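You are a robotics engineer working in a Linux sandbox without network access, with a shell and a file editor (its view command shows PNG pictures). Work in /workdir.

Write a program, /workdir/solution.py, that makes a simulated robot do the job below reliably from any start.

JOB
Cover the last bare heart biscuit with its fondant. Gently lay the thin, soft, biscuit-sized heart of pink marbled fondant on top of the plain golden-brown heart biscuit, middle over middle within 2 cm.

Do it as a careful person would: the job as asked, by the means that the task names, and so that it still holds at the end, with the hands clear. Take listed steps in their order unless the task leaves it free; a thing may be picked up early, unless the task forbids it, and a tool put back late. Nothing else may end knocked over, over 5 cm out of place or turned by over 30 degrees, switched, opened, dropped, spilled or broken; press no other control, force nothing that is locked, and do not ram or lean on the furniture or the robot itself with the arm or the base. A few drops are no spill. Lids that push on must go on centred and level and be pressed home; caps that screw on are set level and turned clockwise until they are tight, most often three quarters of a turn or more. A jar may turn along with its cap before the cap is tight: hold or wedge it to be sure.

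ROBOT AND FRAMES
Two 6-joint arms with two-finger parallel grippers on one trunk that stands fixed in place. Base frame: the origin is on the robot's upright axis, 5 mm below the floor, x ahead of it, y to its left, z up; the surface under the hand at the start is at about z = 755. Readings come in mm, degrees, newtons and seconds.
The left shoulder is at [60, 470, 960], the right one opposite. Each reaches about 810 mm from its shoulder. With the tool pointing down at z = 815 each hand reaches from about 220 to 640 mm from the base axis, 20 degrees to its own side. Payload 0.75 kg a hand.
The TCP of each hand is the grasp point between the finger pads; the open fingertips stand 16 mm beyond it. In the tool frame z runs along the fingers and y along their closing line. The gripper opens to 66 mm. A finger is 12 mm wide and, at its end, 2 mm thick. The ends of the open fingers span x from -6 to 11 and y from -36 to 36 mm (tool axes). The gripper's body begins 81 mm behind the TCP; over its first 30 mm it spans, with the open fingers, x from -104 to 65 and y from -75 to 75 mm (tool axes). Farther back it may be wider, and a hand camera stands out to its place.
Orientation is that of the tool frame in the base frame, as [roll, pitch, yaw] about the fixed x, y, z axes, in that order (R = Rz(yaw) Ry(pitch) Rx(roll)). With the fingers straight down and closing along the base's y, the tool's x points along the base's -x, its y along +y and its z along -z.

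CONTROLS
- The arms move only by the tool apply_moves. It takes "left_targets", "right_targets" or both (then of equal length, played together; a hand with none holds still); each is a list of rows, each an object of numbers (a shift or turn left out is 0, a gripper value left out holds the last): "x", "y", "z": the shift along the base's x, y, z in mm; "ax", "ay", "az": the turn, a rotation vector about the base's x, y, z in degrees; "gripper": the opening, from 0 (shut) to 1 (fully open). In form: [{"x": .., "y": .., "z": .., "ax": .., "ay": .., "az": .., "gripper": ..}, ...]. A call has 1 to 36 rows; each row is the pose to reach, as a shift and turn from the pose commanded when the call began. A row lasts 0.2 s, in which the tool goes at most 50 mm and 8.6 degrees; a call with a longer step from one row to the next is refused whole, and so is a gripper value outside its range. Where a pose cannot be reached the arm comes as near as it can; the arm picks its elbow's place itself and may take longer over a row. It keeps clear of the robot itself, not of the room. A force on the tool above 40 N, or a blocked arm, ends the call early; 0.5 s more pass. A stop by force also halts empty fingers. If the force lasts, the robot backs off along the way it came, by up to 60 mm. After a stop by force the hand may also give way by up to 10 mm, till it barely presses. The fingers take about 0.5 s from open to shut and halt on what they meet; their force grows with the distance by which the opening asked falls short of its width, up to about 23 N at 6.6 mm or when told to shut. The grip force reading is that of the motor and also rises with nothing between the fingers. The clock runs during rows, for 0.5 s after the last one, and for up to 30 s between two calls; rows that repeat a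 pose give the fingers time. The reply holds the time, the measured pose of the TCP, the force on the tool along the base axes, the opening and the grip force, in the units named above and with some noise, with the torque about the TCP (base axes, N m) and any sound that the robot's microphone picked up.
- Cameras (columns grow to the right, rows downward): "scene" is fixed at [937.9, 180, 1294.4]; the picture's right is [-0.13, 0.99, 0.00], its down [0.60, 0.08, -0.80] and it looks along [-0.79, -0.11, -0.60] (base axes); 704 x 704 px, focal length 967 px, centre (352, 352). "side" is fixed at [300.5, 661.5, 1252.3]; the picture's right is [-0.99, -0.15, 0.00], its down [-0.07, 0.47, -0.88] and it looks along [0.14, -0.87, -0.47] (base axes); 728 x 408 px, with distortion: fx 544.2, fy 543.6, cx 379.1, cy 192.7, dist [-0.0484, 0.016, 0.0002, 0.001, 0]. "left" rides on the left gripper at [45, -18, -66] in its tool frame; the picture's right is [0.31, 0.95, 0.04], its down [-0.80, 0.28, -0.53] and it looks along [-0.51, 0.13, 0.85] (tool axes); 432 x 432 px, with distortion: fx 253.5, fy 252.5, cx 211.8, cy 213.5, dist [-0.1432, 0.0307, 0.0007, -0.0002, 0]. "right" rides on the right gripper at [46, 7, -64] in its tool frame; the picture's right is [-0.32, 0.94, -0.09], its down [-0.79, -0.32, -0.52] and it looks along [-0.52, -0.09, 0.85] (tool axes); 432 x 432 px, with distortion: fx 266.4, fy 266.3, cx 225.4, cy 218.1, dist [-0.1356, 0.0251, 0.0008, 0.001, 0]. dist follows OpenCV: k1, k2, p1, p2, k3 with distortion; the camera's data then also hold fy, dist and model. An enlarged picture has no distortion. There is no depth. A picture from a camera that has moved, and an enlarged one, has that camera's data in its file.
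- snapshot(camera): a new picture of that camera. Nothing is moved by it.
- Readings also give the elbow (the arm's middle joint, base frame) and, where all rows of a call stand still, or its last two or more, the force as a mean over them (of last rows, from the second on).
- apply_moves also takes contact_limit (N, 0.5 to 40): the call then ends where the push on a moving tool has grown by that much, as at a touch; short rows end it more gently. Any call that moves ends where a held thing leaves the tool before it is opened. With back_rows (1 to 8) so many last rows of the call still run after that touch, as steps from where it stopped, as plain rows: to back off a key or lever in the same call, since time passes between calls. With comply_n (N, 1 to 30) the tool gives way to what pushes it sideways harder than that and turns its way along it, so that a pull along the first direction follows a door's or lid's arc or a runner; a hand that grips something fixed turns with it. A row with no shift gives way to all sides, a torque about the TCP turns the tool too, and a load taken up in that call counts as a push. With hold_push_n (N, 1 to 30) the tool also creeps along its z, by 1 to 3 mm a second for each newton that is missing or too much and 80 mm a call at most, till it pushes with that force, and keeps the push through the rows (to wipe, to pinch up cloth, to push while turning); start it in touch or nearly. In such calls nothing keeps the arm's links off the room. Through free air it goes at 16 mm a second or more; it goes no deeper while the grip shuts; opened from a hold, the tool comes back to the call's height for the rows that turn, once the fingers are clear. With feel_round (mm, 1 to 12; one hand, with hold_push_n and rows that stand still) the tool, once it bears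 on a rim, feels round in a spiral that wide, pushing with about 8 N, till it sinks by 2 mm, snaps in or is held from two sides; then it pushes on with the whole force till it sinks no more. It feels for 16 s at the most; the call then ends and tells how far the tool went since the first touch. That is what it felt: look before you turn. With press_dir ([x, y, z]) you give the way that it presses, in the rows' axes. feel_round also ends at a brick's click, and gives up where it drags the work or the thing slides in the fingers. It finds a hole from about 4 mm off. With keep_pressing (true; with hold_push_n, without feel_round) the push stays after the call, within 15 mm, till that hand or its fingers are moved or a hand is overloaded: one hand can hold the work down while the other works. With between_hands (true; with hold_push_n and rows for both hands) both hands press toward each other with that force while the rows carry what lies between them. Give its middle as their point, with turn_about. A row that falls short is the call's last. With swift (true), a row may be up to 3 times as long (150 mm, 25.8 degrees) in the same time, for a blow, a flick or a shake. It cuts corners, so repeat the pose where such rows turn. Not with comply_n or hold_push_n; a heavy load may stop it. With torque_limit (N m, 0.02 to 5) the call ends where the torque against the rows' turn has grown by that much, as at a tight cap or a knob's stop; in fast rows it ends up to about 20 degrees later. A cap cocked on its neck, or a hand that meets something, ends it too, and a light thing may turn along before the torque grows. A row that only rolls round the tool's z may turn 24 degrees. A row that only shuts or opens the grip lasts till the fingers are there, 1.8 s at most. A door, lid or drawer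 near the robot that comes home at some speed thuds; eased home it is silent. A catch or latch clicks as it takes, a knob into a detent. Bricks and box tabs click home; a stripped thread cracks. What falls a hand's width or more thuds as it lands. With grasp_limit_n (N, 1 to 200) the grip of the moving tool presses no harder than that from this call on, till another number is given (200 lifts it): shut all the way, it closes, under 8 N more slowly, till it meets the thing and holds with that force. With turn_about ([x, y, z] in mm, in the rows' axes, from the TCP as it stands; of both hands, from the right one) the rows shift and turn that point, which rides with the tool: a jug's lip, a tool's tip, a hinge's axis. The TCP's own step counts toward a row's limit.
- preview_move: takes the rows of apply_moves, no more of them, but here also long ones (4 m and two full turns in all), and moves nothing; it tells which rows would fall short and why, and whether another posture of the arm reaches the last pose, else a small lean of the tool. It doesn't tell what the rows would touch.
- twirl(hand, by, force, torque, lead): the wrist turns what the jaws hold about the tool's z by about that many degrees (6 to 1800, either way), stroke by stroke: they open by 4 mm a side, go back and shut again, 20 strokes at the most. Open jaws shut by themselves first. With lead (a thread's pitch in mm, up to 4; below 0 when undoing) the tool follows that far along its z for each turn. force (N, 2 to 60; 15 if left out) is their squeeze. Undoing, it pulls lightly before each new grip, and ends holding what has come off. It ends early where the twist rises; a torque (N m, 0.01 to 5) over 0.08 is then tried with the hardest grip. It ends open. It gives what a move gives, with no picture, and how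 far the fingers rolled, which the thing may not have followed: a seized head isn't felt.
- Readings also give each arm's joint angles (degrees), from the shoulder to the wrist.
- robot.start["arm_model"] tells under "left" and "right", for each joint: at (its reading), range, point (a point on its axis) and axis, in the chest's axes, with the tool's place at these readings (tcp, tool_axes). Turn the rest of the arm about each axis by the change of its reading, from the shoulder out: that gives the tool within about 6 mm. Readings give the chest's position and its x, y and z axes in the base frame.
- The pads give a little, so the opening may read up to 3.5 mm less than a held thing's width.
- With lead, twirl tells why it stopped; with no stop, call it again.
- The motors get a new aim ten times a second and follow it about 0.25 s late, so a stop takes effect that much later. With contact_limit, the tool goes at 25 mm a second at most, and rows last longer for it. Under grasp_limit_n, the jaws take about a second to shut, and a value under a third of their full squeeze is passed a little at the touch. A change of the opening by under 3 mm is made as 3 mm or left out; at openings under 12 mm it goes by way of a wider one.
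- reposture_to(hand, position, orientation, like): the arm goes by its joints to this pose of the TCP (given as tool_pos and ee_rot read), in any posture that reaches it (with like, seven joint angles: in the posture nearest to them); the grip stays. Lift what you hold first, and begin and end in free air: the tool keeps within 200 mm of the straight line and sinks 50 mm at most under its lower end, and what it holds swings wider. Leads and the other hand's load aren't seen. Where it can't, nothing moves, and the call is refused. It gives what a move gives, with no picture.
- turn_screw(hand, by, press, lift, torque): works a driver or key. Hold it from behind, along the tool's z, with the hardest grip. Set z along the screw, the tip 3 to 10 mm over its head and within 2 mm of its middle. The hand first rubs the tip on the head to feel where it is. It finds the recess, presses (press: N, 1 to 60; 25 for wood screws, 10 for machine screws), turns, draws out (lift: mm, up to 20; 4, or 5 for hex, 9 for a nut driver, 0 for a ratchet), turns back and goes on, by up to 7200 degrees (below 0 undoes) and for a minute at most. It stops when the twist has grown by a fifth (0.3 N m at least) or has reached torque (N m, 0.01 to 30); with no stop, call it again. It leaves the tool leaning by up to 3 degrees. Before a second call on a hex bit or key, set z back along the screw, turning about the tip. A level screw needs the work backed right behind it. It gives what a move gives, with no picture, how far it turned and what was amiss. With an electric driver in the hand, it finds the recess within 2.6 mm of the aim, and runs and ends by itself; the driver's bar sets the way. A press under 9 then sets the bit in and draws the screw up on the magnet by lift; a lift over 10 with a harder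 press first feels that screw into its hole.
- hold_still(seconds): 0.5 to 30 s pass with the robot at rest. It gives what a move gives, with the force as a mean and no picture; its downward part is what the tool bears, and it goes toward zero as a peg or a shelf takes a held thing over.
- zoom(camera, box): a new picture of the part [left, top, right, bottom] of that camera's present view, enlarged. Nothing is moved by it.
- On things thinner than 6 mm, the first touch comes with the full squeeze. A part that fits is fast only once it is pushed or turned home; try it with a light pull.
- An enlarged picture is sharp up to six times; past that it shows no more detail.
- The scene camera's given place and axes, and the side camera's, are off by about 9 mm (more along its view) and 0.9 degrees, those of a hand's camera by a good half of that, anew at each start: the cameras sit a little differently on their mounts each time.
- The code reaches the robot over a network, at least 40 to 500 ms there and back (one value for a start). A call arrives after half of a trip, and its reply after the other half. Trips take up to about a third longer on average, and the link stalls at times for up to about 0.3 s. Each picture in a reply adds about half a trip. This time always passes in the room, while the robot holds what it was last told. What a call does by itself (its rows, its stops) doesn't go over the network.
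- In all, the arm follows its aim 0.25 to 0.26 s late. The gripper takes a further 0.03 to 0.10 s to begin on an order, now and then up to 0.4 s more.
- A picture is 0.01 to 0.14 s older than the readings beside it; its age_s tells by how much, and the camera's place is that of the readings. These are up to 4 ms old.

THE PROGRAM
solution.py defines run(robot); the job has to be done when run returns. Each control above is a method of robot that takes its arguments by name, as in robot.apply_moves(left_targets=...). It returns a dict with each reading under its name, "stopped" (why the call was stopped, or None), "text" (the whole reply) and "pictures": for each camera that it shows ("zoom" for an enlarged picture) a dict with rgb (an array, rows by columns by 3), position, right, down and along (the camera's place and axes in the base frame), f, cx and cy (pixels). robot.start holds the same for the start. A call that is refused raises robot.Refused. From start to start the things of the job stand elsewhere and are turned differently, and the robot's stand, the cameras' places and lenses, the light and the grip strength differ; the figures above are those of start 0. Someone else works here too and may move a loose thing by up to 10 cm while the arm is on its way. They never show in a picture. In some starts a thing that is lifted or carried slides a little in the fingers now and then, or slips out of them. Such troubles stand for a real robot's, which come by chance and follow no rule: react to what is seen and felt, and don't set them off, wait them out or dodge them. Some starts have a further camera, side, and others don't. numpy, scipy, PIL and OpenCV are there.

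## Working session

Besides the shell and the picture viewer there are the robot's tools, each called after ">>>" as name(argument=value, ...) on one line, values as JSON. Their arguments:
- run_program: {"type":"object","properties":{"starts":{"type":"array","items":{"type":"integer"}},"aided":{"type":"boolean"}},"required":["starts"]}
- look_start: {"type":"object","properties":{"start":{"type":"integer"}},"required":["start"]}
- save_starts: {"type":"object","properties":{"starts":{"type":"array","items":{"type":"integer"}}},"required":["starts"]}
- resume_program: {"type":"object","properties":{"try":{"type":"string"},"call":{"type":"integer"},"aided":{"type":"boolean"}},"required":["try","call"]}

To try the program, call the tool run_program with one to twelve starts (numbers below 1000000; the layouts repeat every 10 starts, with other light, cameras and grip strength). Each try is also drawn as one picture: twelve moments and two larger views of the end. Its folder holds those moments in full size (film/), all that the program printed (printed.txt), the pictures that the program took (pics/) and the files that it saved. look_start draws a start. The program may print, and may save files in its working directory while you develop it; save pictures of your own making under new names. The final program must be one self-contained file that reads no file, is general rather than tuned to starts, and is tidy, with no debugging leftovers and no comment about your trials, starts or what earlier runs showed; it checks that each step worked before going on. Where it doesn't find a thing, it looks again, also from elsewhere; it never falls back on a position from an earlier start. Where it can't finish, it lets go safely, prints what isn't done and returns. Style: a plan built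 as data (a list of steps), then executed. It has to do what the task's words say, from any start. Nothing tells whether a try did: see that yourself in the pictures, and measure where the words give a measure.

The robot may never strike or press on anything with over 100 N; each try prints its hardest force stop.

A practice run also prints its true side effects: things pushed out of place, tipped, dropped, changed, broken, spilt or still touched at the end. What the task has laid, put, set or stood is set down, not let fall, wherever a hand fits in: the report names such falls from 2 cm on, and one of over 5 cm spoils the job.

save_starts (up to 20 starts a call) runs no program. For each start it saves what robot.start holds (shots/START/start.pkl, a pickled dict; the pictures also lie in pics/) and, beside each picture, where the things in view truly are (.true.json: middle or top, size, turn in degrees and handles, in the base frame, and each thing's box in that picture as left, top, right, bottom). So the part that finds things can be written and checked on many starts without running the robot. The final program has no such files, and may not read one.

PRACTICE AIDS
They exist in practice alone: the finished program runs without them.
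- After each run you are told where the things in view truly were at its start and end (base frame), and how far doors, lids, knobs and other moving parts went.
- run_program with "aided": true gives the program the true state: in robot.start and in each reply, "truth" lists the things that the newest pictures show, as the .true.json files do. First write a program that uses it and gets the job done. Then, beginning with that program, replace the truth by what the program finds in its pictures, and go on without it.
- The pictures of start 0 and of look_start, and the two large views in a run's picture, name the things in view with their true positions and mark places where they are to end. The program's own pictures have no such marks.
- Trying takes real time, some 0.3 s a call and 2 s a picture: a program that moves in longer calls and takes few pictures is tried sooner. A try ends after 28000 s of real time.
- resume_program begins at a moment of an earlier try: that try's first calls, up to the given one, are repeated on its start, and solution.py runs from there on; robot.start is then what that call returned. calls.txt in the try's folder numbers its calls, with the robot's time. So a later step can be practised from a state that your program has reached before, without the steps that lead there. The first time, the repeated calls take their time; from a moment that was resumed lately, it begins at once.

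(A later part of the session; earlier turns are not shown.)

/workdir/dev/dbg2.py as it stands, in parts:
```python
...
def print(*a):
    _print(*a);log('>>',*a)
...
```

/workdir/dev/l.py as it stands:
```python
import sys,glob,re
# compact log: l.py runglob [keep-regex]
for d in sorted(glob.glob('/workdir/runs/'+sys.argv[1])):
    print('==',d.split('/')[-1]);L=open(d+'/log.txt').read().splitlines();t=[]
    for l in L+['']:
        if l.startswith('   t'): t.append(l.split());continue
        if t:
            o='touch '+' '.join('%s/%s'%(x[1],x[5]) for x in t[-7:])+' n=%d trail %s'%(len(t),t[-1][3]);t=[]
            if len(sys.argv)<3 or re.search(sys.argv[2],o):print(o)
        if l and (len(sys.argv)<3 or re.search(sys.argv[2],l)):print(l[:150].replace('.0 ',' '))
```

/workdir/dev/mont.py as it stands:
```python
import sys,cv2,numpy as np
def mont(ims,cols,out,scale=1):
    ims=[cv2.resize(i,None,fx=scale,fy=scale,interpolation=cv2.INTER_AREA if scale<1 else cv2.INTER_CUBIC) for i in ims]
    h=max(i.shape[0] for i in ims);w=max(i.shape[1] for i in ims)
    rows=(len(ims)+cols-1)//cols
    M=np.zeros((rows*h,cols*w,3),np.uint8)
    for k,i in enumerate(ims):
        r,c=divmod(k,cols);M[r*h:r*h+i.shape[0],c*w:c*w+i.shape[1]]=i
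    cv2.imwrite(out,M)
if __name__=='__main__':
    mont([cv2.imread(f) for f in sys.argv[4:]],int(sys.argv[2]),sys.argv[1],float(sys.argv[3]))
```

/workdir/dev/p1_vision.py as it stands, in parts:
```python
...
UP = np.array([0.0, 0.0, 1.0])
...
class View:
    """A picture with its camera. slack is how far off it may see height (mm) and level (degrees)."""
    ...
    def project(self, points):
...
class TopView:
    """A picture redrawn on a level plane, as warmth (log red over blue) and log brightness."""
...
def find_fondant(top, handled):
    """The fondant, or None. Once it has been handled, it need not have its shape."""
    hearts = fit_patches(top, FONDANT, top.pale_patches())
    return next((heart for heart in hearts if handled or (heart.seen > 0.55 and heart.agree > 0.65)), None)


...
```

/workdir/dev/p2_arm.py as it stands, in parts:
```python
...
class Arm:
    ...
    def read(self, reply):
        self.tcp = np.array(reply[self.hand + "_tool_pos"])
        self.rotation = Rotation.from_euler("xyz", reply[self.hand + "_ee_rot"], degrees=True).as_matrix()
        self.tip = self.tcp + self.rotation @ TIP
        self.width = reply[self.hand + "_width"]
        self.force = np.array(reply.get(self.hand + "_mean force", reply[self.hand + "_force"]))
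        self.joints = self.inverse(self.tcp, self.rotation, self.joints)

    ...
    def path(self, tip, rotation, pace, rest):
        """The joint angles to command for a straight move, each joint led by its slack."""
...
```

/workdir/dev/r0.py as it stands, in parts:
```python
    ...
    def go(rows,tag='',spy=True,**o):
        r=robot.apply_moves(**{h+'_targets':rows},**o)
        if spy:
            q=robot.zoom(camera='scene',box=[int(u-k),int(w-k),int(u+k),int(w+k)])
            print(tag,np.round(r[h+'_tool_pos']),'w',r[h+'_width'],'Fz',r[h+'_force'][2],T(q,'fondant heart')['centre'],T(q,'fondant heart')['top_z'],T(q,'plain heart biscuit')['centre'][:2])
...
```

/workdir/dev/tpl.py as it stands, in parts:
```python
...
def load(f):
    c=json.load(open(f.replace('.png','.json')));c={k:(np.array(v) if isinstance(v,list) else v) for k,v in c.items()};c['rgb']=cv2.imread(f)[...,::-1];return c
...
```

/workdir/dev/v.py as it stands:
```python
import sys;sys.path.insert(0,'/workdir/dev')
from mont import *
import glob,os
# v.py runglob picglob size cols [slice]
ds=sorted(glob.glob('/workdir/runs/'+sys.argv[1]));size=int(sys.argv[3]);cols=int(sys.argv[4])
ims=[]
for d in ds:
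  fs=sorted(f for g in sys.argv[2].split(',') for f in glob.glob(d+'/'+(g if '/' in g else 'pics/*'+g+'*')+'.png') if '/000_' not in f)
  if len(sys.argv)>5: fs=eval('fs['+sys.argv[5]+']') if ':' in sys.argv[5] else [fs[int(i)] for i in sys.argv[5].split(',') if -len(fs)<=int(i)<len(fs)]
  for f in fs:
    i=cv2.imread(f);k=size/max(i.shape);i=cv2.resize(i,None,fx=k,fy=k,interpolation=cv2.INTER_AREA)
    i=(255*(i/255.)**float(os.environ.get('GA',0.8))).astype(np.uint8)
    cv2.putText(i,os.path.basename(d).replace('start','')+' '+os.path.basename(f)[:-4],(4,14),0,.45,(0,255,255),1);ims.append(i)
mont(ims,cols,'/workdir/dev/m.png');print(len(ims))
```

View /workdir/dev/m.png

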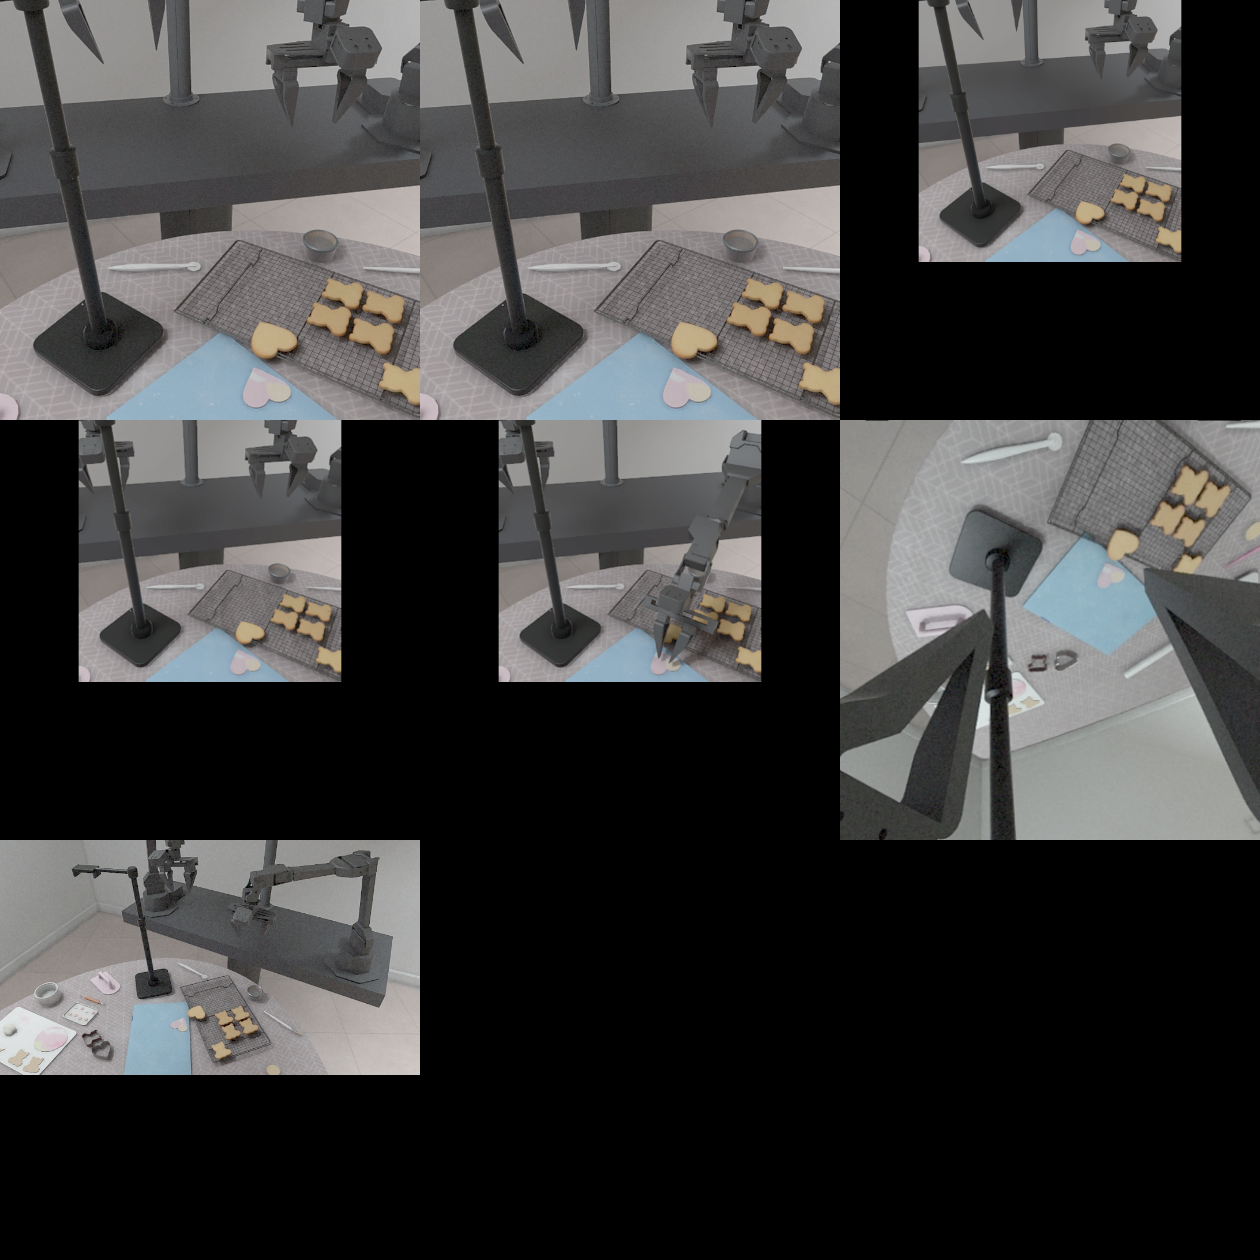

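```bash
cd /workdir && python3 - <<'E'
import json,glob
for s in (1,11):
    for f in glob.glob(f'shots/{s}/pics/*.true.json'):
        d=json.load(open(f));d=d if isinstance(d,list) else d.get('things',d)
        o={x['name']:x['centre'] for x in d if 'phone' in x['name']}
        if len(o)>1: print(s,o);break
E
python3 dev/l.py '024_*35' | sed -n 4,60p; python3 dev/l.py '024_*33' 'touch|cling|STOP'; python3 dev/v.py '024_*35' 'zoom,right,left' 250 6
```

```text
11 {'phone stand': [452.0, -207.0, 971.0], 'phone stand arm': [479.0, -294.0, 1215.0], 'phone clamp': [508.0, -400.0, 1207.0]}
right 46 42 0.00
right 46 42 0.00
mount [-3.8 -0.3 -2.2] (0.88 0.91)
F [597.1 -27.1 761.5] 177.1 0.92 1.00 2703.5
mount [-3.8 -0.3 -2.2] (0.88 0.90 0.91)
F [597.3 -28.1 761.1] 176.4 0.94 1.00 2670.2
mount [-3.7 -0.4 -2.3] (0.88 0.91 0.90 0.83)
F [596.8 -28.5 761.3] 176.3 0.97 1.00 2708.8
touch 1.9/6.9 1.7/7.8 2.2/5.9 1.5/7.2 1.2/7.9 0.8/8.4 0.4/9.8 n=12 trail 5.6
attouch [2.4 -1.3 -0.4] ([1.3 -0.1 1.2] 0.72 0.94)
SPY touch TRUE NoneNone tip [594.4 -27.2 761.7]
pinched [1.1 -2.2 0.0] 0.00 lean 44.9 twist 76.5
SPY lifted TRUE NoneNone tip [596 -22.6 816.2]
holds 0.00
holds 0.00
askew -180 tilt 0 lean 44.9 roll -16.1
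holds 0.00
B ([564.8 37.7 774.0] 22.3 0.72 0.86 [-3 -2.3 -2.2]) [0.8 -0.9 -0.2]
askew 170 tilt 0 lean 44.9 roll 4.0
SPY rolled [-0.8 -0.6 -0.6] TRUE NoneNone tip [557.2 33.7 810.5]
holds 0.00
track [-6.8 -3 0.0] 0.70 0.00
touch 3.5/4.8 3.7/4.3 2.7/5.6 2.3/5.9 1.9/7.4 1.6/8.1 1.2/8.9 n=10 trail 4.3
SPY down [-1.7 -1.2 1.2] TRUE NoneNone tip [554.7 35.4 778.8]
cling 0.00 [0.8 1 11.1]
cling 0.00 [0.8 3 25.1]
cling 0.00 [0.4 3.8 25.9]
>> Couldn't check that it lies middle over middle: the fondant isn't seen on the biscuit
left 22 24 0.00
right 36 38 0.00
left 22 24 0.00
mount [-3.4 4.8 4.1] (0.90 0.94)
F [558.1 31.9 777.9] -160.5 0.83 0.89 2264.5
mount [-3.3 5.1 4.7] (0.88 0.93 0.85)
F [557.9 32.6 777.9] -159.5 0.81 0.82 2243.8
mount [-3.5 5.2 4.9] (0.88 0.93 0.85 0.88)
F [558.4 32.6 777.8] -160.4 0.83 0.89 2233.2
touch 1.4/4.8 0.6/5.2 0.1/5.3 -0.5/5.6 -0.6/5.9 -0.9/6.5 -1.5/7.3 n=12 trail 5.4
SPY touch TRUE NoneNone tip [555.3 34.9 776.2]
pinched [2.9 -1.5 0.0] 0.00 lean 24 twist 151.2
SPY lifted TRUE NoneNone tip [558.3 34.5 814.5]
holds 0.01
holds 0.00
askew -180 tilt 0 lean 24 roll -2.2
holds 0.00
B ([561.2 35.2 769.5] 23.1 0.81 0.90 [3.1 0.5 -6.7]) [-1.4 -1 3.0]
askew -180 tilt 0 lean 24 roll -1.39
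SPY rolled [-0.8 -0.4 -1.3] TRUE NoneNone tip [564.9 31.1 807.5]
holds 0.00
track [2.2 -1.5 0.0] 0.62 0.00
touch 3.1/4.8 3.4/5.1 2.0/5.0 1.5/5.9 1.5/6.3 1.4/6.4 1.3/6.7 n=14 trail 5.7
SPY down [-0.5 -2.5 1.3] TRUE NoneNone tip [559.9 32.6 776.6]
cling 0.00 [1.6 -2.3 16.6]
cling 0.00 [2.2 -2.6 18.9]
cling 0.00 [0.9 2 25.2]
RESULT miss 6 [6 0.8 -0.0] [5.7 1.6 5.0] 0.20 0.01 agree 0.64 area 2171.8
>> Done: the fondant lies on the biscuit.
== 024_start33
touch 2.8/5.8 2.5/6.0 3.3/5.1 3.6/4.7 2.9/5.6 1.8/6.7 1.6/6.8 n=13 trail 7.2
attouch [-0.1 2.5 -1.6] ([-2.4 3.4 -0.8] 0.75 0.96)
STOP [-1.3 1.9 -3.1] stopped in row 4 (left hand): the force on the tool passed its limit at 40 N (the readings are from after the stop); the commande
touch -0.2/5.9 -0.6/6.5 -1.1/6.9 -1.1/6.7 -1.2/6.7 -1.3/6.5 -1.3/6.8 n=18 trail 6.4
attouch [-1.1 -1.9 1.3] ([0.1 -2.8 0.6] 0.72 0.92)
SPY touch TRUE NoneNone tip [586.4 26.7 766.3]
touch 4.7/5.2 4.4/5.7 3.1/6.3 2.6/6.4 2.7/5.9 1.6/6.8 1.4/7.9 n=18 trail 5.6
cling 0.00 [1.3 -1.8 11.8]
cling 0.00 [-1.3 1.7 15.1]
cling 0.00 [-0.7 2.8 25.5]
38
```

```bash
cd /workdir && cat > dev/t_i.py <<'E'
import sys,pickle,glob;sys.path.insert(0,'/workdir/dev')
from mont import *
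exec(''.join(open(f'/workdir/dev/{f}.py').read() for f in('p1_vision','p2_arm','p3_job')))
ims=[]
for d in sorted(glob.glob('/workdir/runs/'+sys.argv[1])):
    try: D=pickle.load(open(d+'/data.pkl','rb'))
    except Exception: continue
    for r in D:
        if not isinstance(r,dict) or r.get('tag')!='inspect' or not r.get('B'): continue
        v=View.__new__(View);v.__dict__=r['view']
        top=TopView(v,r['B'][0]+2.5*UP,90,.5);h=find_fondant(top,True)
        print(d[-11:],h and (round(h.seen,2),round(h.agree,2),h.patch.sum()*.25))
        if len(sys.argv)>2 or h is None:
            ims.append(cv2.resize(v.rgb[...,::-1],(360,360)))
            m=np.dstack([top.blue,top.golden,top.golden|(h.patch if h else False)]).astype(np.uint8)*120+((top.light-2)*35).clip(0,135).astype(np.uint8)[...,None]*top.visible[...,None]
            ims.append(m.astype(np.uint8))
if ims: mont(ims,4,'/workdir/dev/m.png')
E
python3 dev/t_i.py '024_*35' 1; ls runs/024_start35/pics | grep zoom.png
```

```text
024_start35 None
024_start35 (0.86, np.float64(0.64), np.float64(2171.75))
032_zoom.png
039_zoom.png
046_zoom.png
064_zoom.png
118_zoom.png
124_zoom.png
131_zoom.png
151_zoom.png
178_zoom.png
```

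View /workdir/dev/m.png

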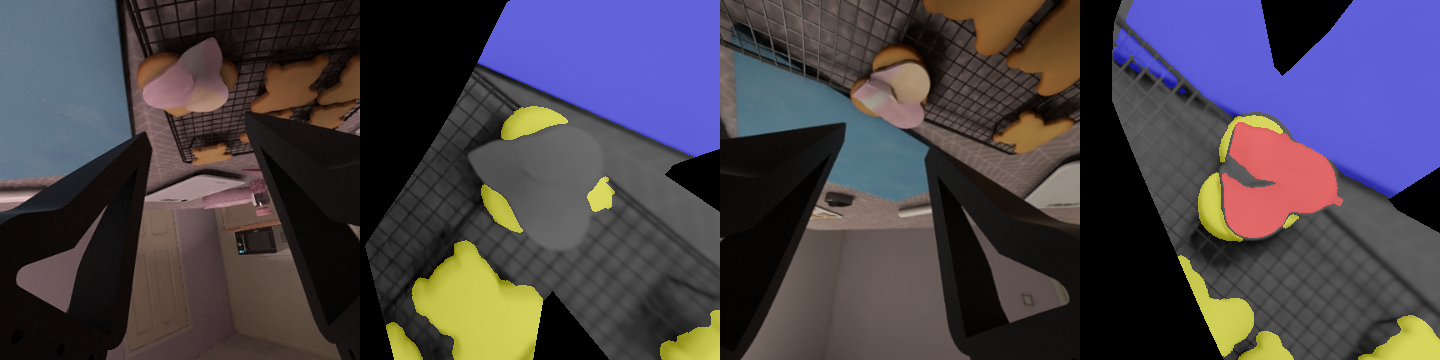

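```bash
cd /workdir && python3 dev/l.py '024_*3[1469]' 'cling|askew|touch ' | cut -c1-110; cat > dev/t_r.py <<'E'
import sys,pickle,glob;sys.path.insert(0,'/workdir/dev')
from mont import *
exec(''.join(open(f'/workdir/dev/{f}.py').read() for f in('p1_vision','p2_arm','p3_job')))
ims=[]
for d in sorted(glob.glob('/workdir/runs/'+sys.argv[1])):
    D=pickle.load(open(d+'/data.pkl','rb'))
    c=[r for r in D if r['tag']=='clings'];h=[r for r in D if r['tag']=='check_hold'];t=[r for r in D if r['tag']=='touch_fondant']
    z=sorted(glob.glob(d+'/pics/*zoom.png'))
    def crop(r):
        v=View.__new__(View);v.__dict__=r['view'];u,w=v.project(r['tip']-8*UP)
        return cv2.getRectSubPix(np.ascontiguousarray(v.rgb[...,::-1]),(220,220),(float(u),float(w)))
    row=[crop(t[-1]),cv2.resize(cv2.imread(z[1]),(220,220)),crop(h[0]),cv2.resize(cv2.imread(z[3]),(220,220)),crop(c[0]),crop(c[-1]),cv2.resize(cv2.imread(z[-1]),(220,220))]
    ims+=[(255*(i/255.)**.75).astype(np.uint8) for i in row]
mont(ims,7,'/workdir/dev/m.png')
E
python3 dev/t_r.py '024_*3[14689]'
```

```text
== 024_start31
touch 2.1/8.6 2.1/8.6 1.9/8.2 1.7/8.1 1.4/9.1 1.4/8.8 1.2/10.1 n=13 trail 6.3
attouch [0.9 0.8 -1.2] ([24.7 -0.3 -8.3] 0.53 0.76)
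SPY touch TRUE NoneNone tip [579.5 8.6 743.9]
askew 0 tilt 0 lean 37 roll -5.2
askew 0 tilt 0 lean 37 roll -0.25
touch 8.5/5.7 7.1/6.1 6.5/6.4 5.5/7.8 5.4/7.8 5.4/7.6 5.4/7.8 n=11 trail 6.3
cling 0.00 [1.8 -0.2 11.3]
cling 0.00 [-3.2 -3.2 18.1]
cling 0.00 [2 1.8 24.5]
== 024_start34
touch 1.7/7.6 1.3/7.8 1.3/6.0 0.9/7.8 0.8/8.2 1.1/6.8 0.8/7.5 n=12 trail 6.9
attouch [-0.7 -1.1 -0.8] ([-0.7 -0.8 0.4] 0.72 0.94)
SPY touch TRUE NoneNone tip [583.7 9.6 759.3]
askew -30 tilt 16 lean 34 roll -83.1
askew -10 tilt 24 lean 28.8 roll -104.2
touch 1.9/2.2 1.8/1.2 1.9/1.5 1.5/1.8 1.6/2.9 1.6/3.1 1.7/3.7 n=8 trail 6.4
cling 353.5 [-0.4 1.9 7.8]
cling 0.00 [-0.4 1.9 7.8]
cling 0.00 [-1.2 -2.3 14.2]
cling 0.00 [1.1 -3 31.1]
== 024_start36
touch 7.0/5.4 5.0/6.5 4.5/6.5 4.3/7.4 3.7/8.3 3.4/9.1 2.8/9.9 n=9 trail 5.2
attouch [1.3 -0.8 -2.8] ([2.6 0.6 -0.6] 0.78 0.90)
SPY touch TRUE NoneNone tip [602.6 -37.6 762.1]
askew 0 tilt 0 lean 42.9 roll 28.8
askew 0 tilt 0 lean 42.9 roll 2.0
touch 8.2/5.3 8.0/6.0 7.6/7.0 7.1/7.8 7.1/7.5 7.1/7.3 6.9/8.7 n=10 trail 5.8
cling 30 [2.1 1.4 16.8]
cling 0.00 [2.1 1.4 16.8]
cling 0.00 [-1.2 -0.4 28.2]
== 024_start39
touch 3.7/5.5 3.5/5.6 2.8/7.0 2.5/6.4 1.7/7.6 1.6/6.9 1.3/8.0 n=13 trail 6.3
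attouch [0.7 -3.5 -1.3] ([-0.4 -3.7 0.4] 0.75 0.97)
SPY touch TRUE NoneNone tip [562 -22.6 756.8]
askew 10 tilt 20 lean 31.4 roll 67.5
askew 10 tilt 20 lean 31 roll 118.7
touch 5.6/4.5 4.4/5.1 3.2/5.3 2.9/5.9 2.6/6.1 2.2/6.0 2.3/7.6 n=12 trail 5.2
cling 0.00 [-2 -1.2 7.6]
cling 0.00 [1.2 1.8 21.2]
cling 4.2 [0.6 -0.7 29.0]
```

View /workdir/dev/m.png

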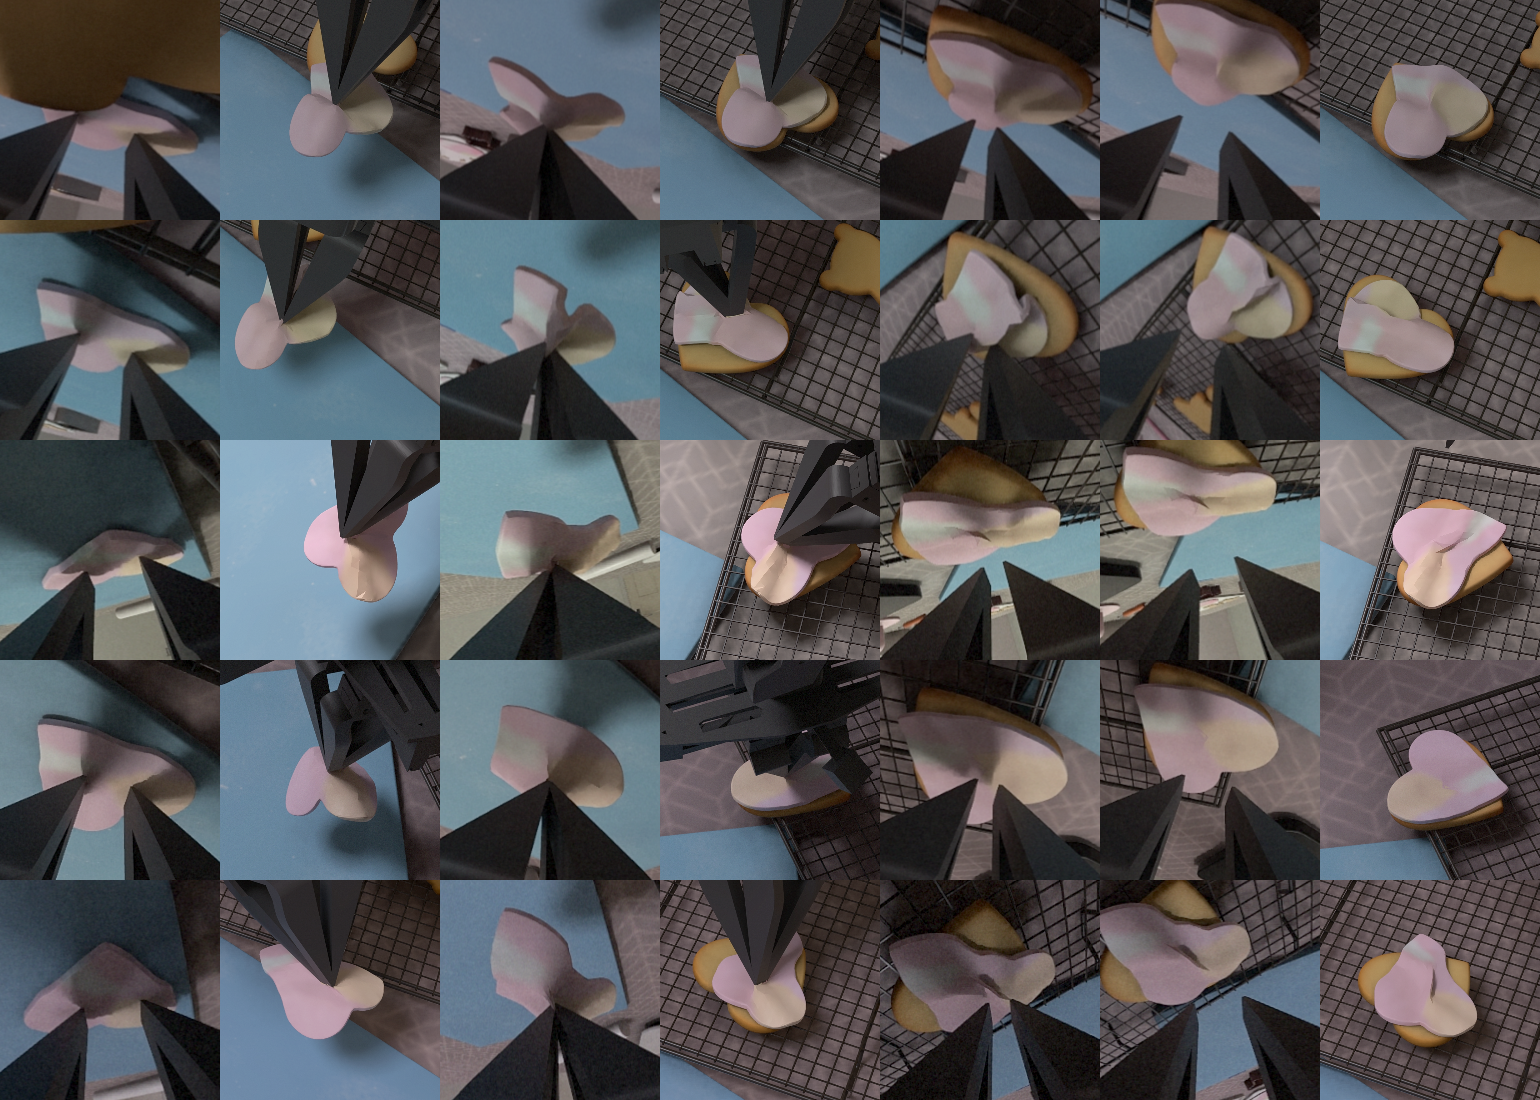

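```bash
cd /workdir && cat dev/r0.py; for s in 31 34 36 39; do echo $s $(ls runs/024_start$s/pics | grep zoom.png); grep -E 'release' runs/024_start$s/moves.txt | cut -c1-60; done; grep -n zoom runs/024_start34/calls.txt
```

```text
import numpy as np
def setup(robot):
    s=robot.start;h='left' if s['left_tool_pos'][2]<s['right_tool_pos'][2] else 'right'
    return h
def run(robot):
    r=robot.apply_moves(left_targets=[{}]);robot.start.update(r);h=setup(robot)
    p=robot.snapshot(camera='scene');v=p['pictures']['scene']
    T=lambda r,n:[x for x in r['truth'] if x['name']==n][0]
    P=np.array(T(p,'plain heart biscuit')['centre'])+[0,0,15];d=P-v['position']
    z=d@v['along'];u=v['cx']+v['f']*(d@v['right'])/z;w=v['cy']+v['f']*(d@v['down'])/z;k=60*v['f']/z
    def go(rows,tag='',spy=True,**o):
        r=robot.apply_moves(**{h+'_targets':rows},**o)
        if spy:
            q=robot.zoom(camera='scene',box=[int(u-k),int(w-k),int(u+k),int(w+k)])
            print(tag,np.round(r[h+'_tool_pos']),'w',r[h+'_width'],'Fz',r[h+'_force'][2],T(q,'fondant heart')['centre'],T(q,'fondant heart')['top_z'],T(q,'plain heart biscuit')['centre'][:2])
    script(go)
31 032_zoom.png 039_zoom.png 046_zoom.png 065_zoom.png 094_zoom.png
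l release 3 [519.8 39.8 762.0] F [-11.6 12.9 8.1] 19.2 q [48
34 030_zoom.png 037_zoom.png 045_zoom.png 059_zoom.png 094_zoom.png
l release 3 [498.0 41.4 776.5] F [4.2 -6.2 0.7] 7.6 q [60.8 
36 028_zoom.png 035_zoom.png 042_zoom.png 059_zoom.png 091_zoom.png
r release 3 [462.3 -45.7 784.6] F [-10.2 -18.9 8.2] 23.1 q [
39 034_zoom.png 041_zoom.png 049_zoom.png 069_zoom.png 100_zoom.png
r release 3 [449.8 7.6 775.5] F [0.3 -0.5 1.0] 1.11 q [66.2 
25:25 33.8 s zoom
30:30 42.9 s zoom
36:36 55.9 s zoom
48:48 70.5 s zoom
77:77 108.7 s zoom
```

```bash
cd /workdir && for s in 31 34 36 39; do grep zoom runs/024_start$s/calls.txt | sed -n 4p; done; cat > dev/r1.py <<'E'

def script(go):
    go([{}],'down')
    for w in (10,18,26): go([{'gripper':w/66}]*3,'open')
    go([{'z':1.5*(j+1)} for j in range(16)],'up')
    go([{'z':2*(j+1)} for j in range(12)],'up')
E
cat dev/r0.py dev/r1.py > solution.py
```

```text
52 76.5 s zoom
48 70.5 s zoom
48 70.9 s zoom
54 95.4 s zoom
```

>>> resume_program(try="024_start31", call=52, aided=true)

```text
start 31: the program ran to its end; ended at 93 s after 14 calls; force stops 0; side effects: none; picture: runs/025_start31/film.png
truly, at the start (base frame, mm): fondant heart middle [574.0, 1.0, 749.0]; plain heart biscuit middle [503.0, 31.0, 761.0], turned -91.0 degrees; phone stand arm middle [484.0, -304.0, 1214.0], turned to 0.0 degrees (shut 0.0, open 170.0); water pot middle [314.0, 172.0, 756.0], turned 141.0 degrees; teddy bear biscuit middle [435.0, 165.0, 761.0], turned 96.0 degrees; cooling rack middle [459.0, 106.0, 749.0], turned 50.0 degrees; teddy bear biscuit middle [481.0, 124.0, 761.0], turned 96.0 degrees; teddy bear biscuit middle [473.0, 215.0, 761.0], turned 96.0 degrees; toothed wheel middle [310.0, -51.0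, 744.0], turned to -0.0 degrees (shut 0.0, open 360.0); teddy bear biscuit middle [523.0, 172.0, 761.0], turned 96.0 degrees; water brush middle [390.0, 309.0, 745.0], turned 74.0 degrees; phone stand middle [453.0, -213.0, 972.0], turned 44.0 degrees; phone clamp middle [511.0, -410.0, 1204.0], slid to -0.0 (shut 0.0, open 27.0); stitching wheel middle [301.0, -122.0, 745.0], turned -98.0 degrees; teddy bear biscuit middle [604.0, 177.0, 761.0], turned 96.0 degrees; lustre dust pot middle [582.0, 346.0, 745.0], turned 117.0 degrees
truly, at the end (base frame, mm): fondant heart middle [511.0, 40.0, 766.0]; plain heart biscuit middle [503.0, 32.0, 761.0], turned -90.0 degrees; cooling rack middle [459.0, 106.0, 749.0], turned 50.0 degrees; teddy bear biscuit middle [481.0, 124.0, 761.0], turned 96.0 degrees; teddy bear biscuit middle [523.0, 172.0, 761.0], turned 96.0 degrees; teddy bear biscuit middle [435.0, 165.0, 761.0], turned 96.0 degrees; fondant board middle [648.0, -33.0, 743.0], turned 34.0 degrees; teddy bear biscuit middle [604.0, 177.0, 761.0], turned 96.0 degrees; teddy bear biscuit middle [473.0, 215.0, 761.0], turned 96.0 degrees; toothed wheel middle [310.0, -51.0, 744.0], turned to -0.0 degrees (shut 0.0, open 360.0); water pot middle [314.0, 172.0, 756.0], turned 141.0 degrees; phone stand middle [449.0, -209.0, 971.0], turned 44.0 degrees; stitching wheel middle [301.0, -122.0, 745.0], turned -98.0 degrees; water brush middle [390.0, 309.0, 745.0], turned 74.0 degrees; lustre dust pot middle [582.0, 346.0, 745.0], turned 117.0 degrees; phone stand arm middle [476.0, -296.0, 1215.0], turned to 0.0 degrees (shut 0.0, open 170.0)
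truly, parts that move: phone stand arm turns from 0 (shut) to 170 (open) degrees: 0 at the start, 0 to 0 on the way, 0 at the end; toothed wheel turns from 0 (shut) to 360 (open) degrees: -0 at the start, -0 to -0 on the way, -0 at the end; phone clamp slides from 0 (shut) to 27 (open) mm: -0 at the start, -0 to -0 on the way, -0 at the end
down [516.  42. 779.] w 0.0 Fz 7.8 [509.0, 28.0, 767.0] 773.0 [503.0, 31.0]
open [516.  42. 779.] w 9.8 Fz 7.9 [512.0, 30.0, 766.0] 771.0 [504.0, 31.0]
open [516.  42. 779.] w 17.8 Fz 8.5 [513.0, 32.0, 766.0] 770.0 [504.0, 31.0]
open [516.  42. 779.] w 25.9 Fz 7.5 [515.0, 34.0, 766.0] 770.0 [504.0, 31.0]
up [513.  45. 779.] w 25.9 Fz -7.5 [512.0, 38.0, 766.0] 770.0 [503.0, 32.0]
up [512.  47. 797.] w 25.9 Fz -9.4 [511.0, 40.0, 766.0] 770.0 [503.0, 32.0]
```

>>> resume_program(try="024_start36", call=48, aided=true)

```text
start 36: the program ran to its end; ended at 86 s after 14 calls; force stops 0; side effects: none; picture: runs/026_start36/film.png
truly, at the start (base frame, mm): fondant heart middle [588.0, -14.0, 765.0]; plain heart biscuit middle [448.0, -19.0, 777.0], turned -146.0 degrees; phone stand arm middle [387.0, -279.0, 1203.0], turned to 0.0 degrees (shut 0.0, open 170.0); phone stand middle [437.0, -210.0, 973.0], turned -9.0 degrees; stitching wheel middle [319.0, -81.0, 761.0], turned -79.0 degrees; water pot middle [399.0, 228.0, 773.0], turned 110.0 degrees; toothed wheel middle [305.0, -12.0, 760.0], turned to -0.0 degrees (shut 0.0, open 360.0); teddy bear biscuit middle [469.0, 165.0, 777.0], turned 90.0 degrees; cooling rack middle [486.0, 104.0, 765.0], turned 43.0 degrees; teddy bear biscuit middle [510.0, 120.0, 777.0], turned 90.0 degrees; teddy bear biscuit middle [512.0, 210.0, 777.0], turned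 90.0 degrees; teddy bear biscuit middle [557.0, 162.0, 777.0], turned 90.0 degrees; water brush middle [469.0, 317.0, 761.0], turned 11.0 degrees; teddy bear biscuit middle [638.0, 157.0, 777.0], turned 90.0 degrees; fondant smoother middle [526.0, -372.0, 780.0], turned 85.0 degrees; fondant board middle [658.0, -56.0, 760.0], turned 27.0 degrees
truly, at the end (base frame, mm): fondant heart middle [450.0, -31.0, 783.0]; plain heart biscuit middle [447.0, -21.0, 777.0], turned -147.0 degrees; cooling rack middle [486.0, 103.0, 765.0], turned 43.0 degrees; stitching wheel middle [319.0, -81.0, 761.0], turned -79.0 degrees; toothed wheel middle [305.0, -12.0, 760.0], turned to -0.0 degrees (shut 0.0, open 360.0); teddy bear biscuit middle [510.0, 120.0, 777.0], turned 90.0 degrees; phone stand middle [437.0, -210.0, 973.0], turned -9.0 degrees; teddy bear biscuit middle [469.0, 165.0, 777.0], turned 90.0 degrees; fondant board middle [658.0, -56.0, 760.0], turned 27.0 degrees; teddy bear biscuit middle [557.0, 162.0, 777.0], turned 90.0 degrees; teddy bear biscuit middle [512.0, 210.0, 777.0], turned 90.0 degrees; water pot middle [399.0, 228.0, 773.0], turned 110.0 degrees; teddy bear biscuit middle [638.0, 157.0, 777.0], turned 90.0 degrees; teddy bear cutter middle [701.0, -260.0, 764.0], turned 130.0 degrees; water brush middle [469.0, 317.0, 761.0], turned 11.0 degrees; fondant smoother middle [526.0, -372.0, 780.0], turned 85.0 degrees
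truly, parts that move: phone stand arm turns from 0 (shut) to 170 (open) degrees: 0 at the start, 0 to 0 on the way, 0 at the end; toothed wheel turns from 0 (shut) to 360 (open) degrees: -0 at the start, -0 to -0 on the way, -0 at the end
down [457. -44. 801.] w 0.0 Fz 7.6 [454.0, -20.0, 783.0] 789.0 [448.0, -19.0]
open [457. -42. 801.] w 9.5 Fz 8.3 [454.0, -20.0, 783.0] 788.0 [448.0, -19.0]
open [457. -42. 801.] w 17.6 Fz 6.9 [454.0, -23.0, 783.0] 788.0 [448.0, -20.0]
open [457. -42. 802.] w 25.3 Fz 6.7 [453.0, -25.0, 783.0] 787.0 [448.0, -21.0]
up [455. -46. 801.] w 25.5 Fz -6.5 [451.0, -29.0, 783.0] 787.0 [447.0, -21.0]
up [453. -49. 816.] w 25.7 Fz -9.1 [450.0, -31.0, 783.0] 787.0 [447.0, -21.0]
```

>>> resume_program(try="024_start39", call=54, aided=true)

```text
start 39: the program ran to its end; ended at 116 s after 14 calls; force stops 0; side effects: none; picture: runs/027_start39/film.png
truly, at the start (base frame, mm): fondant heart middle [560.0, -25.0, 757.0]; plain heart biscuit middle [441.0, 10.0, 769.0], turned -179.0 degrees; phone stand middle [390.0, -259.0, 955.0], turned 28.0 degrees; water pot middle [349.0, 179.0, 764.0], turned 128.0 degrees; stitching wheel middle [292.0, -116.0, 753.0], turned -62.0 degrees; teddy bear biscuit middle [430.0, 145.0, 769.0], turned 93.0 degrees; phone stand arm middle [391.0, -340.0, 1175.0], turned to 0.0 degrees (shut 0.0, open 170.0); cooling rack middle [450.0, 85.0, 757.0], turned 47.0 degrees; teddy bear biscuit middle [474.0, 102.0, 769.0], turned 93.0 degrees; toothed wheel middle [259.0, -52.0, 752.0], turned to -0.0 degrees (shut 0.0, open 360.0); teddy bear biscuit middle [470.0, 193.0, 769.0], turned 93.0 degrees; teddy bear biscuit middle [518.0, 148.0, 769.0], turned 93.0 degrees; water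 brush middle [430.0, 317.0, 753.0], turned 16.0 degrees; teddy bear biscuit middle [599.0, 149.0, 769.0], turned 93.0 degrees; fondant smoother middle [496.0, -391.0, 772.0], turned 88.0 degrees; fondant board middle [633.0, -62.0, 751.0], turned 31.0 degrees
truly, at the end (base frame, mm): fondant heart middle [435.0, 1.0, 774.0]; plain heart biscuit middle [439.0, 8.0, 769.0], turned -179.0 degrees; cooling rack middle [451.0, 85.0, 757.0], turned 47.0 degrees; teddy bear biscuit middle [474.0, 102.0, 769.0], turned 93.0 degrees; teddy bear biscuit middle [430.0, 145.0, 769.0], turned 93.0 degrees; teddy bear biscuit middle [518.0, 148.0, 769.0], turned 93.0 degrees; stitching wheel middle [292.0, -116.0, 753.0], turned -62.0 degrees; toothed wheel middle [259.0, -52.0, 752.0], turned to -0.0 degrees (shut 0.0, open 360.0); teddy bear biscuit middle [470.0, 193.0, 769.0], turned 93.0 degrees; water pot middle [349.0, 179.0, 764.0], turned 128.0 degrees; fondant board middle [633.0, -62.0, 751.0], turned 31.0 degrees; teddy bear biscuit middle [599.0, 149.0, 769.0], turned 93.0 degrees; phone stand middle [390.0, -259.0, 955.0], turned 28.0 degrees; water brush middle [430.0, 317.0, 753.0], turned 16.0 degrees; teddy bear cutter middle [684.0, -229.0, 756.0], turned 84.0 degrees; fondant smoother middle [496.0, -391.0, 772.0], turned 88.0 degrees
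truly, parts that move: phone stand arm turns from 0 (shut) to 170 (open) degrees: 0 at the start, 0 to 0 on the way, 0 at the end; toothed wheel turns from 0 (shut) to 360 (open) degrees: -0 at the start, -0 to -0 on the way, -0 at the end
down [443.   5. 791.] w 0.0 Fz 6.8 [445.0, 11.0, 775.0] 781.0 [441.0, 10.0]
open [445.   5. 792.] w 9.6 Fz 2.0 [443.0, 8.0, 775.0] 781.0 [441.0, 10.0]
open [446.   5. 794.] w 17.4 Fz 1.8 [442.0, 6.0, 775.0] 779.0 [440.0, 9.0]
open [446.   5. 795.] w 25.7 Fz 3.3 [439.0, 4.0, 775.0] 778.0 [439.0, 8.0]
up [442.   2. 796.] w 26.4 Fz -2.9 [435.0, 1.0, 774.0] 778.0 [439.0, 8.0]
up [441.  -1. 806.] w 26.5 Fz -8.2 [435.0, 1.0, 774.0] 778.0 [439.0, 8.0]
```

>>> resume_program(try="024_start34", call=48, aided=true)

```text
start 34: the program ran to its end; ended at 87 s after 14 calls; force stops 0; side effects: none; picture: runs/028_start34/film.png
truly, at the start (base frame, mm): fondant heart middle [581.0, 9.0, 756.0]; plain heart biscuit middle [500.0, 38.0, 769.0], turned 18.0 degrees; phone stand arm middle [447.0, -267.0, 1179.0], turned to 0.0 degrees (shut 0.0, open 170.0); water pot middle [323.0, 214.0, 764.0], turned 94.0 degrees; teddy bear biscuit middle [444.0, 175.0, 769.0], turned 96.0 degrees; phone stand middle [458.0, -186.0, 957.0], turned 20.0 degrees; cooling rack middle [467.0, 115.0, 757.0], turned 49.0 degrees; teddy bear biscuit middle [490.0, 134.0, 769.0], turned 96.0 degrees; teddy bear biscuit middle [483.0, 224.0, 769.0], turned 96.0 degrees; stitching wheel middle [315.0, -112.0, 753.0], turned -66.0 degrees; phone clamp middle [431.0, -366.0, 1172.0], slid to -0.0 (shut 0.0, open 25.0); toothed wheel middle [287.0, -47.0, 752.0], turned to -0.0 degrees (shut 0.0, open 360.0); teddy bear biscuit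 middle [532.0, 181.0, 769.0], turned 96.0 degrees; water brush middle [466.0, 354.0, 752.0], turned 4.0 degrees; teddy bear biscuit middle [613.0, 185.0, 769.0], turned 96.0 degrees; fondant smoother middle [538.0, -357.0, 772.0], turned 101.0 degrees
truly, at the end (base frame, mm): fondant heart middle [503.0, 40.0, 775.0]; plain heart biscuit middle [499.0, 39.0, 769.0], turned 18.0 degrees; cooling rack middle [467.0, 115.0, 757.0], turned 49.0 degrees; teddy bear biscuit middle [490.0, 134.0, 769.0], turned 96.0 degrees; teddy bear biscuit middle [444.0, 175.0, 769.0], turned 96.0 degrees; teddy bear biscuit middle [532.0, 181.0, 769.0], turned 96.0 degrees; teddy bear biscuit middle [483.0, 224.0, 769.0], turned 96.0 degrees; teddy bear biscuit middle [613.0, 185.0, 769.0], turned 96.0 degrees; fondant board middle [655.0, -25.0, 751.0], turned 33.0 degrees; toothed wheel middle [287.0, -47.0, 752.0], turned to -0.0 degrees (shut 0.0, open 360.0); phone stand middle [458.0, -186.0, 957.0], turned 20.0 degrees; water pot middle [323.0, 214.0, 764.0], turned 94.0 degrees; stitching wheel middle [315.0, -112.0, 753.0], turned -66.0 degrees; phone stand arm middle [447.0, -267.0, 1179.0], turned to 0.0 degrees (shut 0.0, open 170.0); phone clamp middle [431.0, -366.0, 1172.0], slid to -0.0 (shut 0.0, open 25.0); water brush middle [466.0, 354.0, 752.0], turned 4.0 degrees
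truly, parts that move: phone stand arm turns from 0 (shut) to 170 (open) degrees: 0 at the start, 0 to 0 on the way, 0 at the end; phone clamp slides from 0 (shut) to 25 (open) mm: -0 at the start, -0 to -0 on the way, -0 at the end; toothed wheel turns from 0 (shut) to 360 (open) degrees: -0 at the start, -0 to -0 on the way, -0 at the end
down [493.  44. 793.] w 0.0 Fz 3.4 [501.0, 40.0, 776.0] 787.0 [500.0, 38.0]
open [493.  44. 793.] w 10.0 Fz 0.4 [503.0, 39.0, 776.0] 787.0 [500.0, 38.0]
open [493.  44. 793.] w 17.8 Fz 1.9 [504.0, 38.0, 776.0] 786.0 [500.0, 38.0]
open [494.  45. 794.] w 25.2 Fz 1.9 [505.0, 38.0, 776.0] 785.0 [499.0, 39.0]
up [491.  48. 799.] w 25.8 Fz -4.7 [503.0, 40.0, 775.0] 784.0 [499.0, 39.0]
up [490.  50. 812.] w 25.8 Fz -9.2 [503.0, 40.0, 775.0] 784.0 [499.0, 39.0]
```

```bash
cd /workdir && python3 dev/v.py '02[5-8]_*' zoom 230 6
```

```text
28
```

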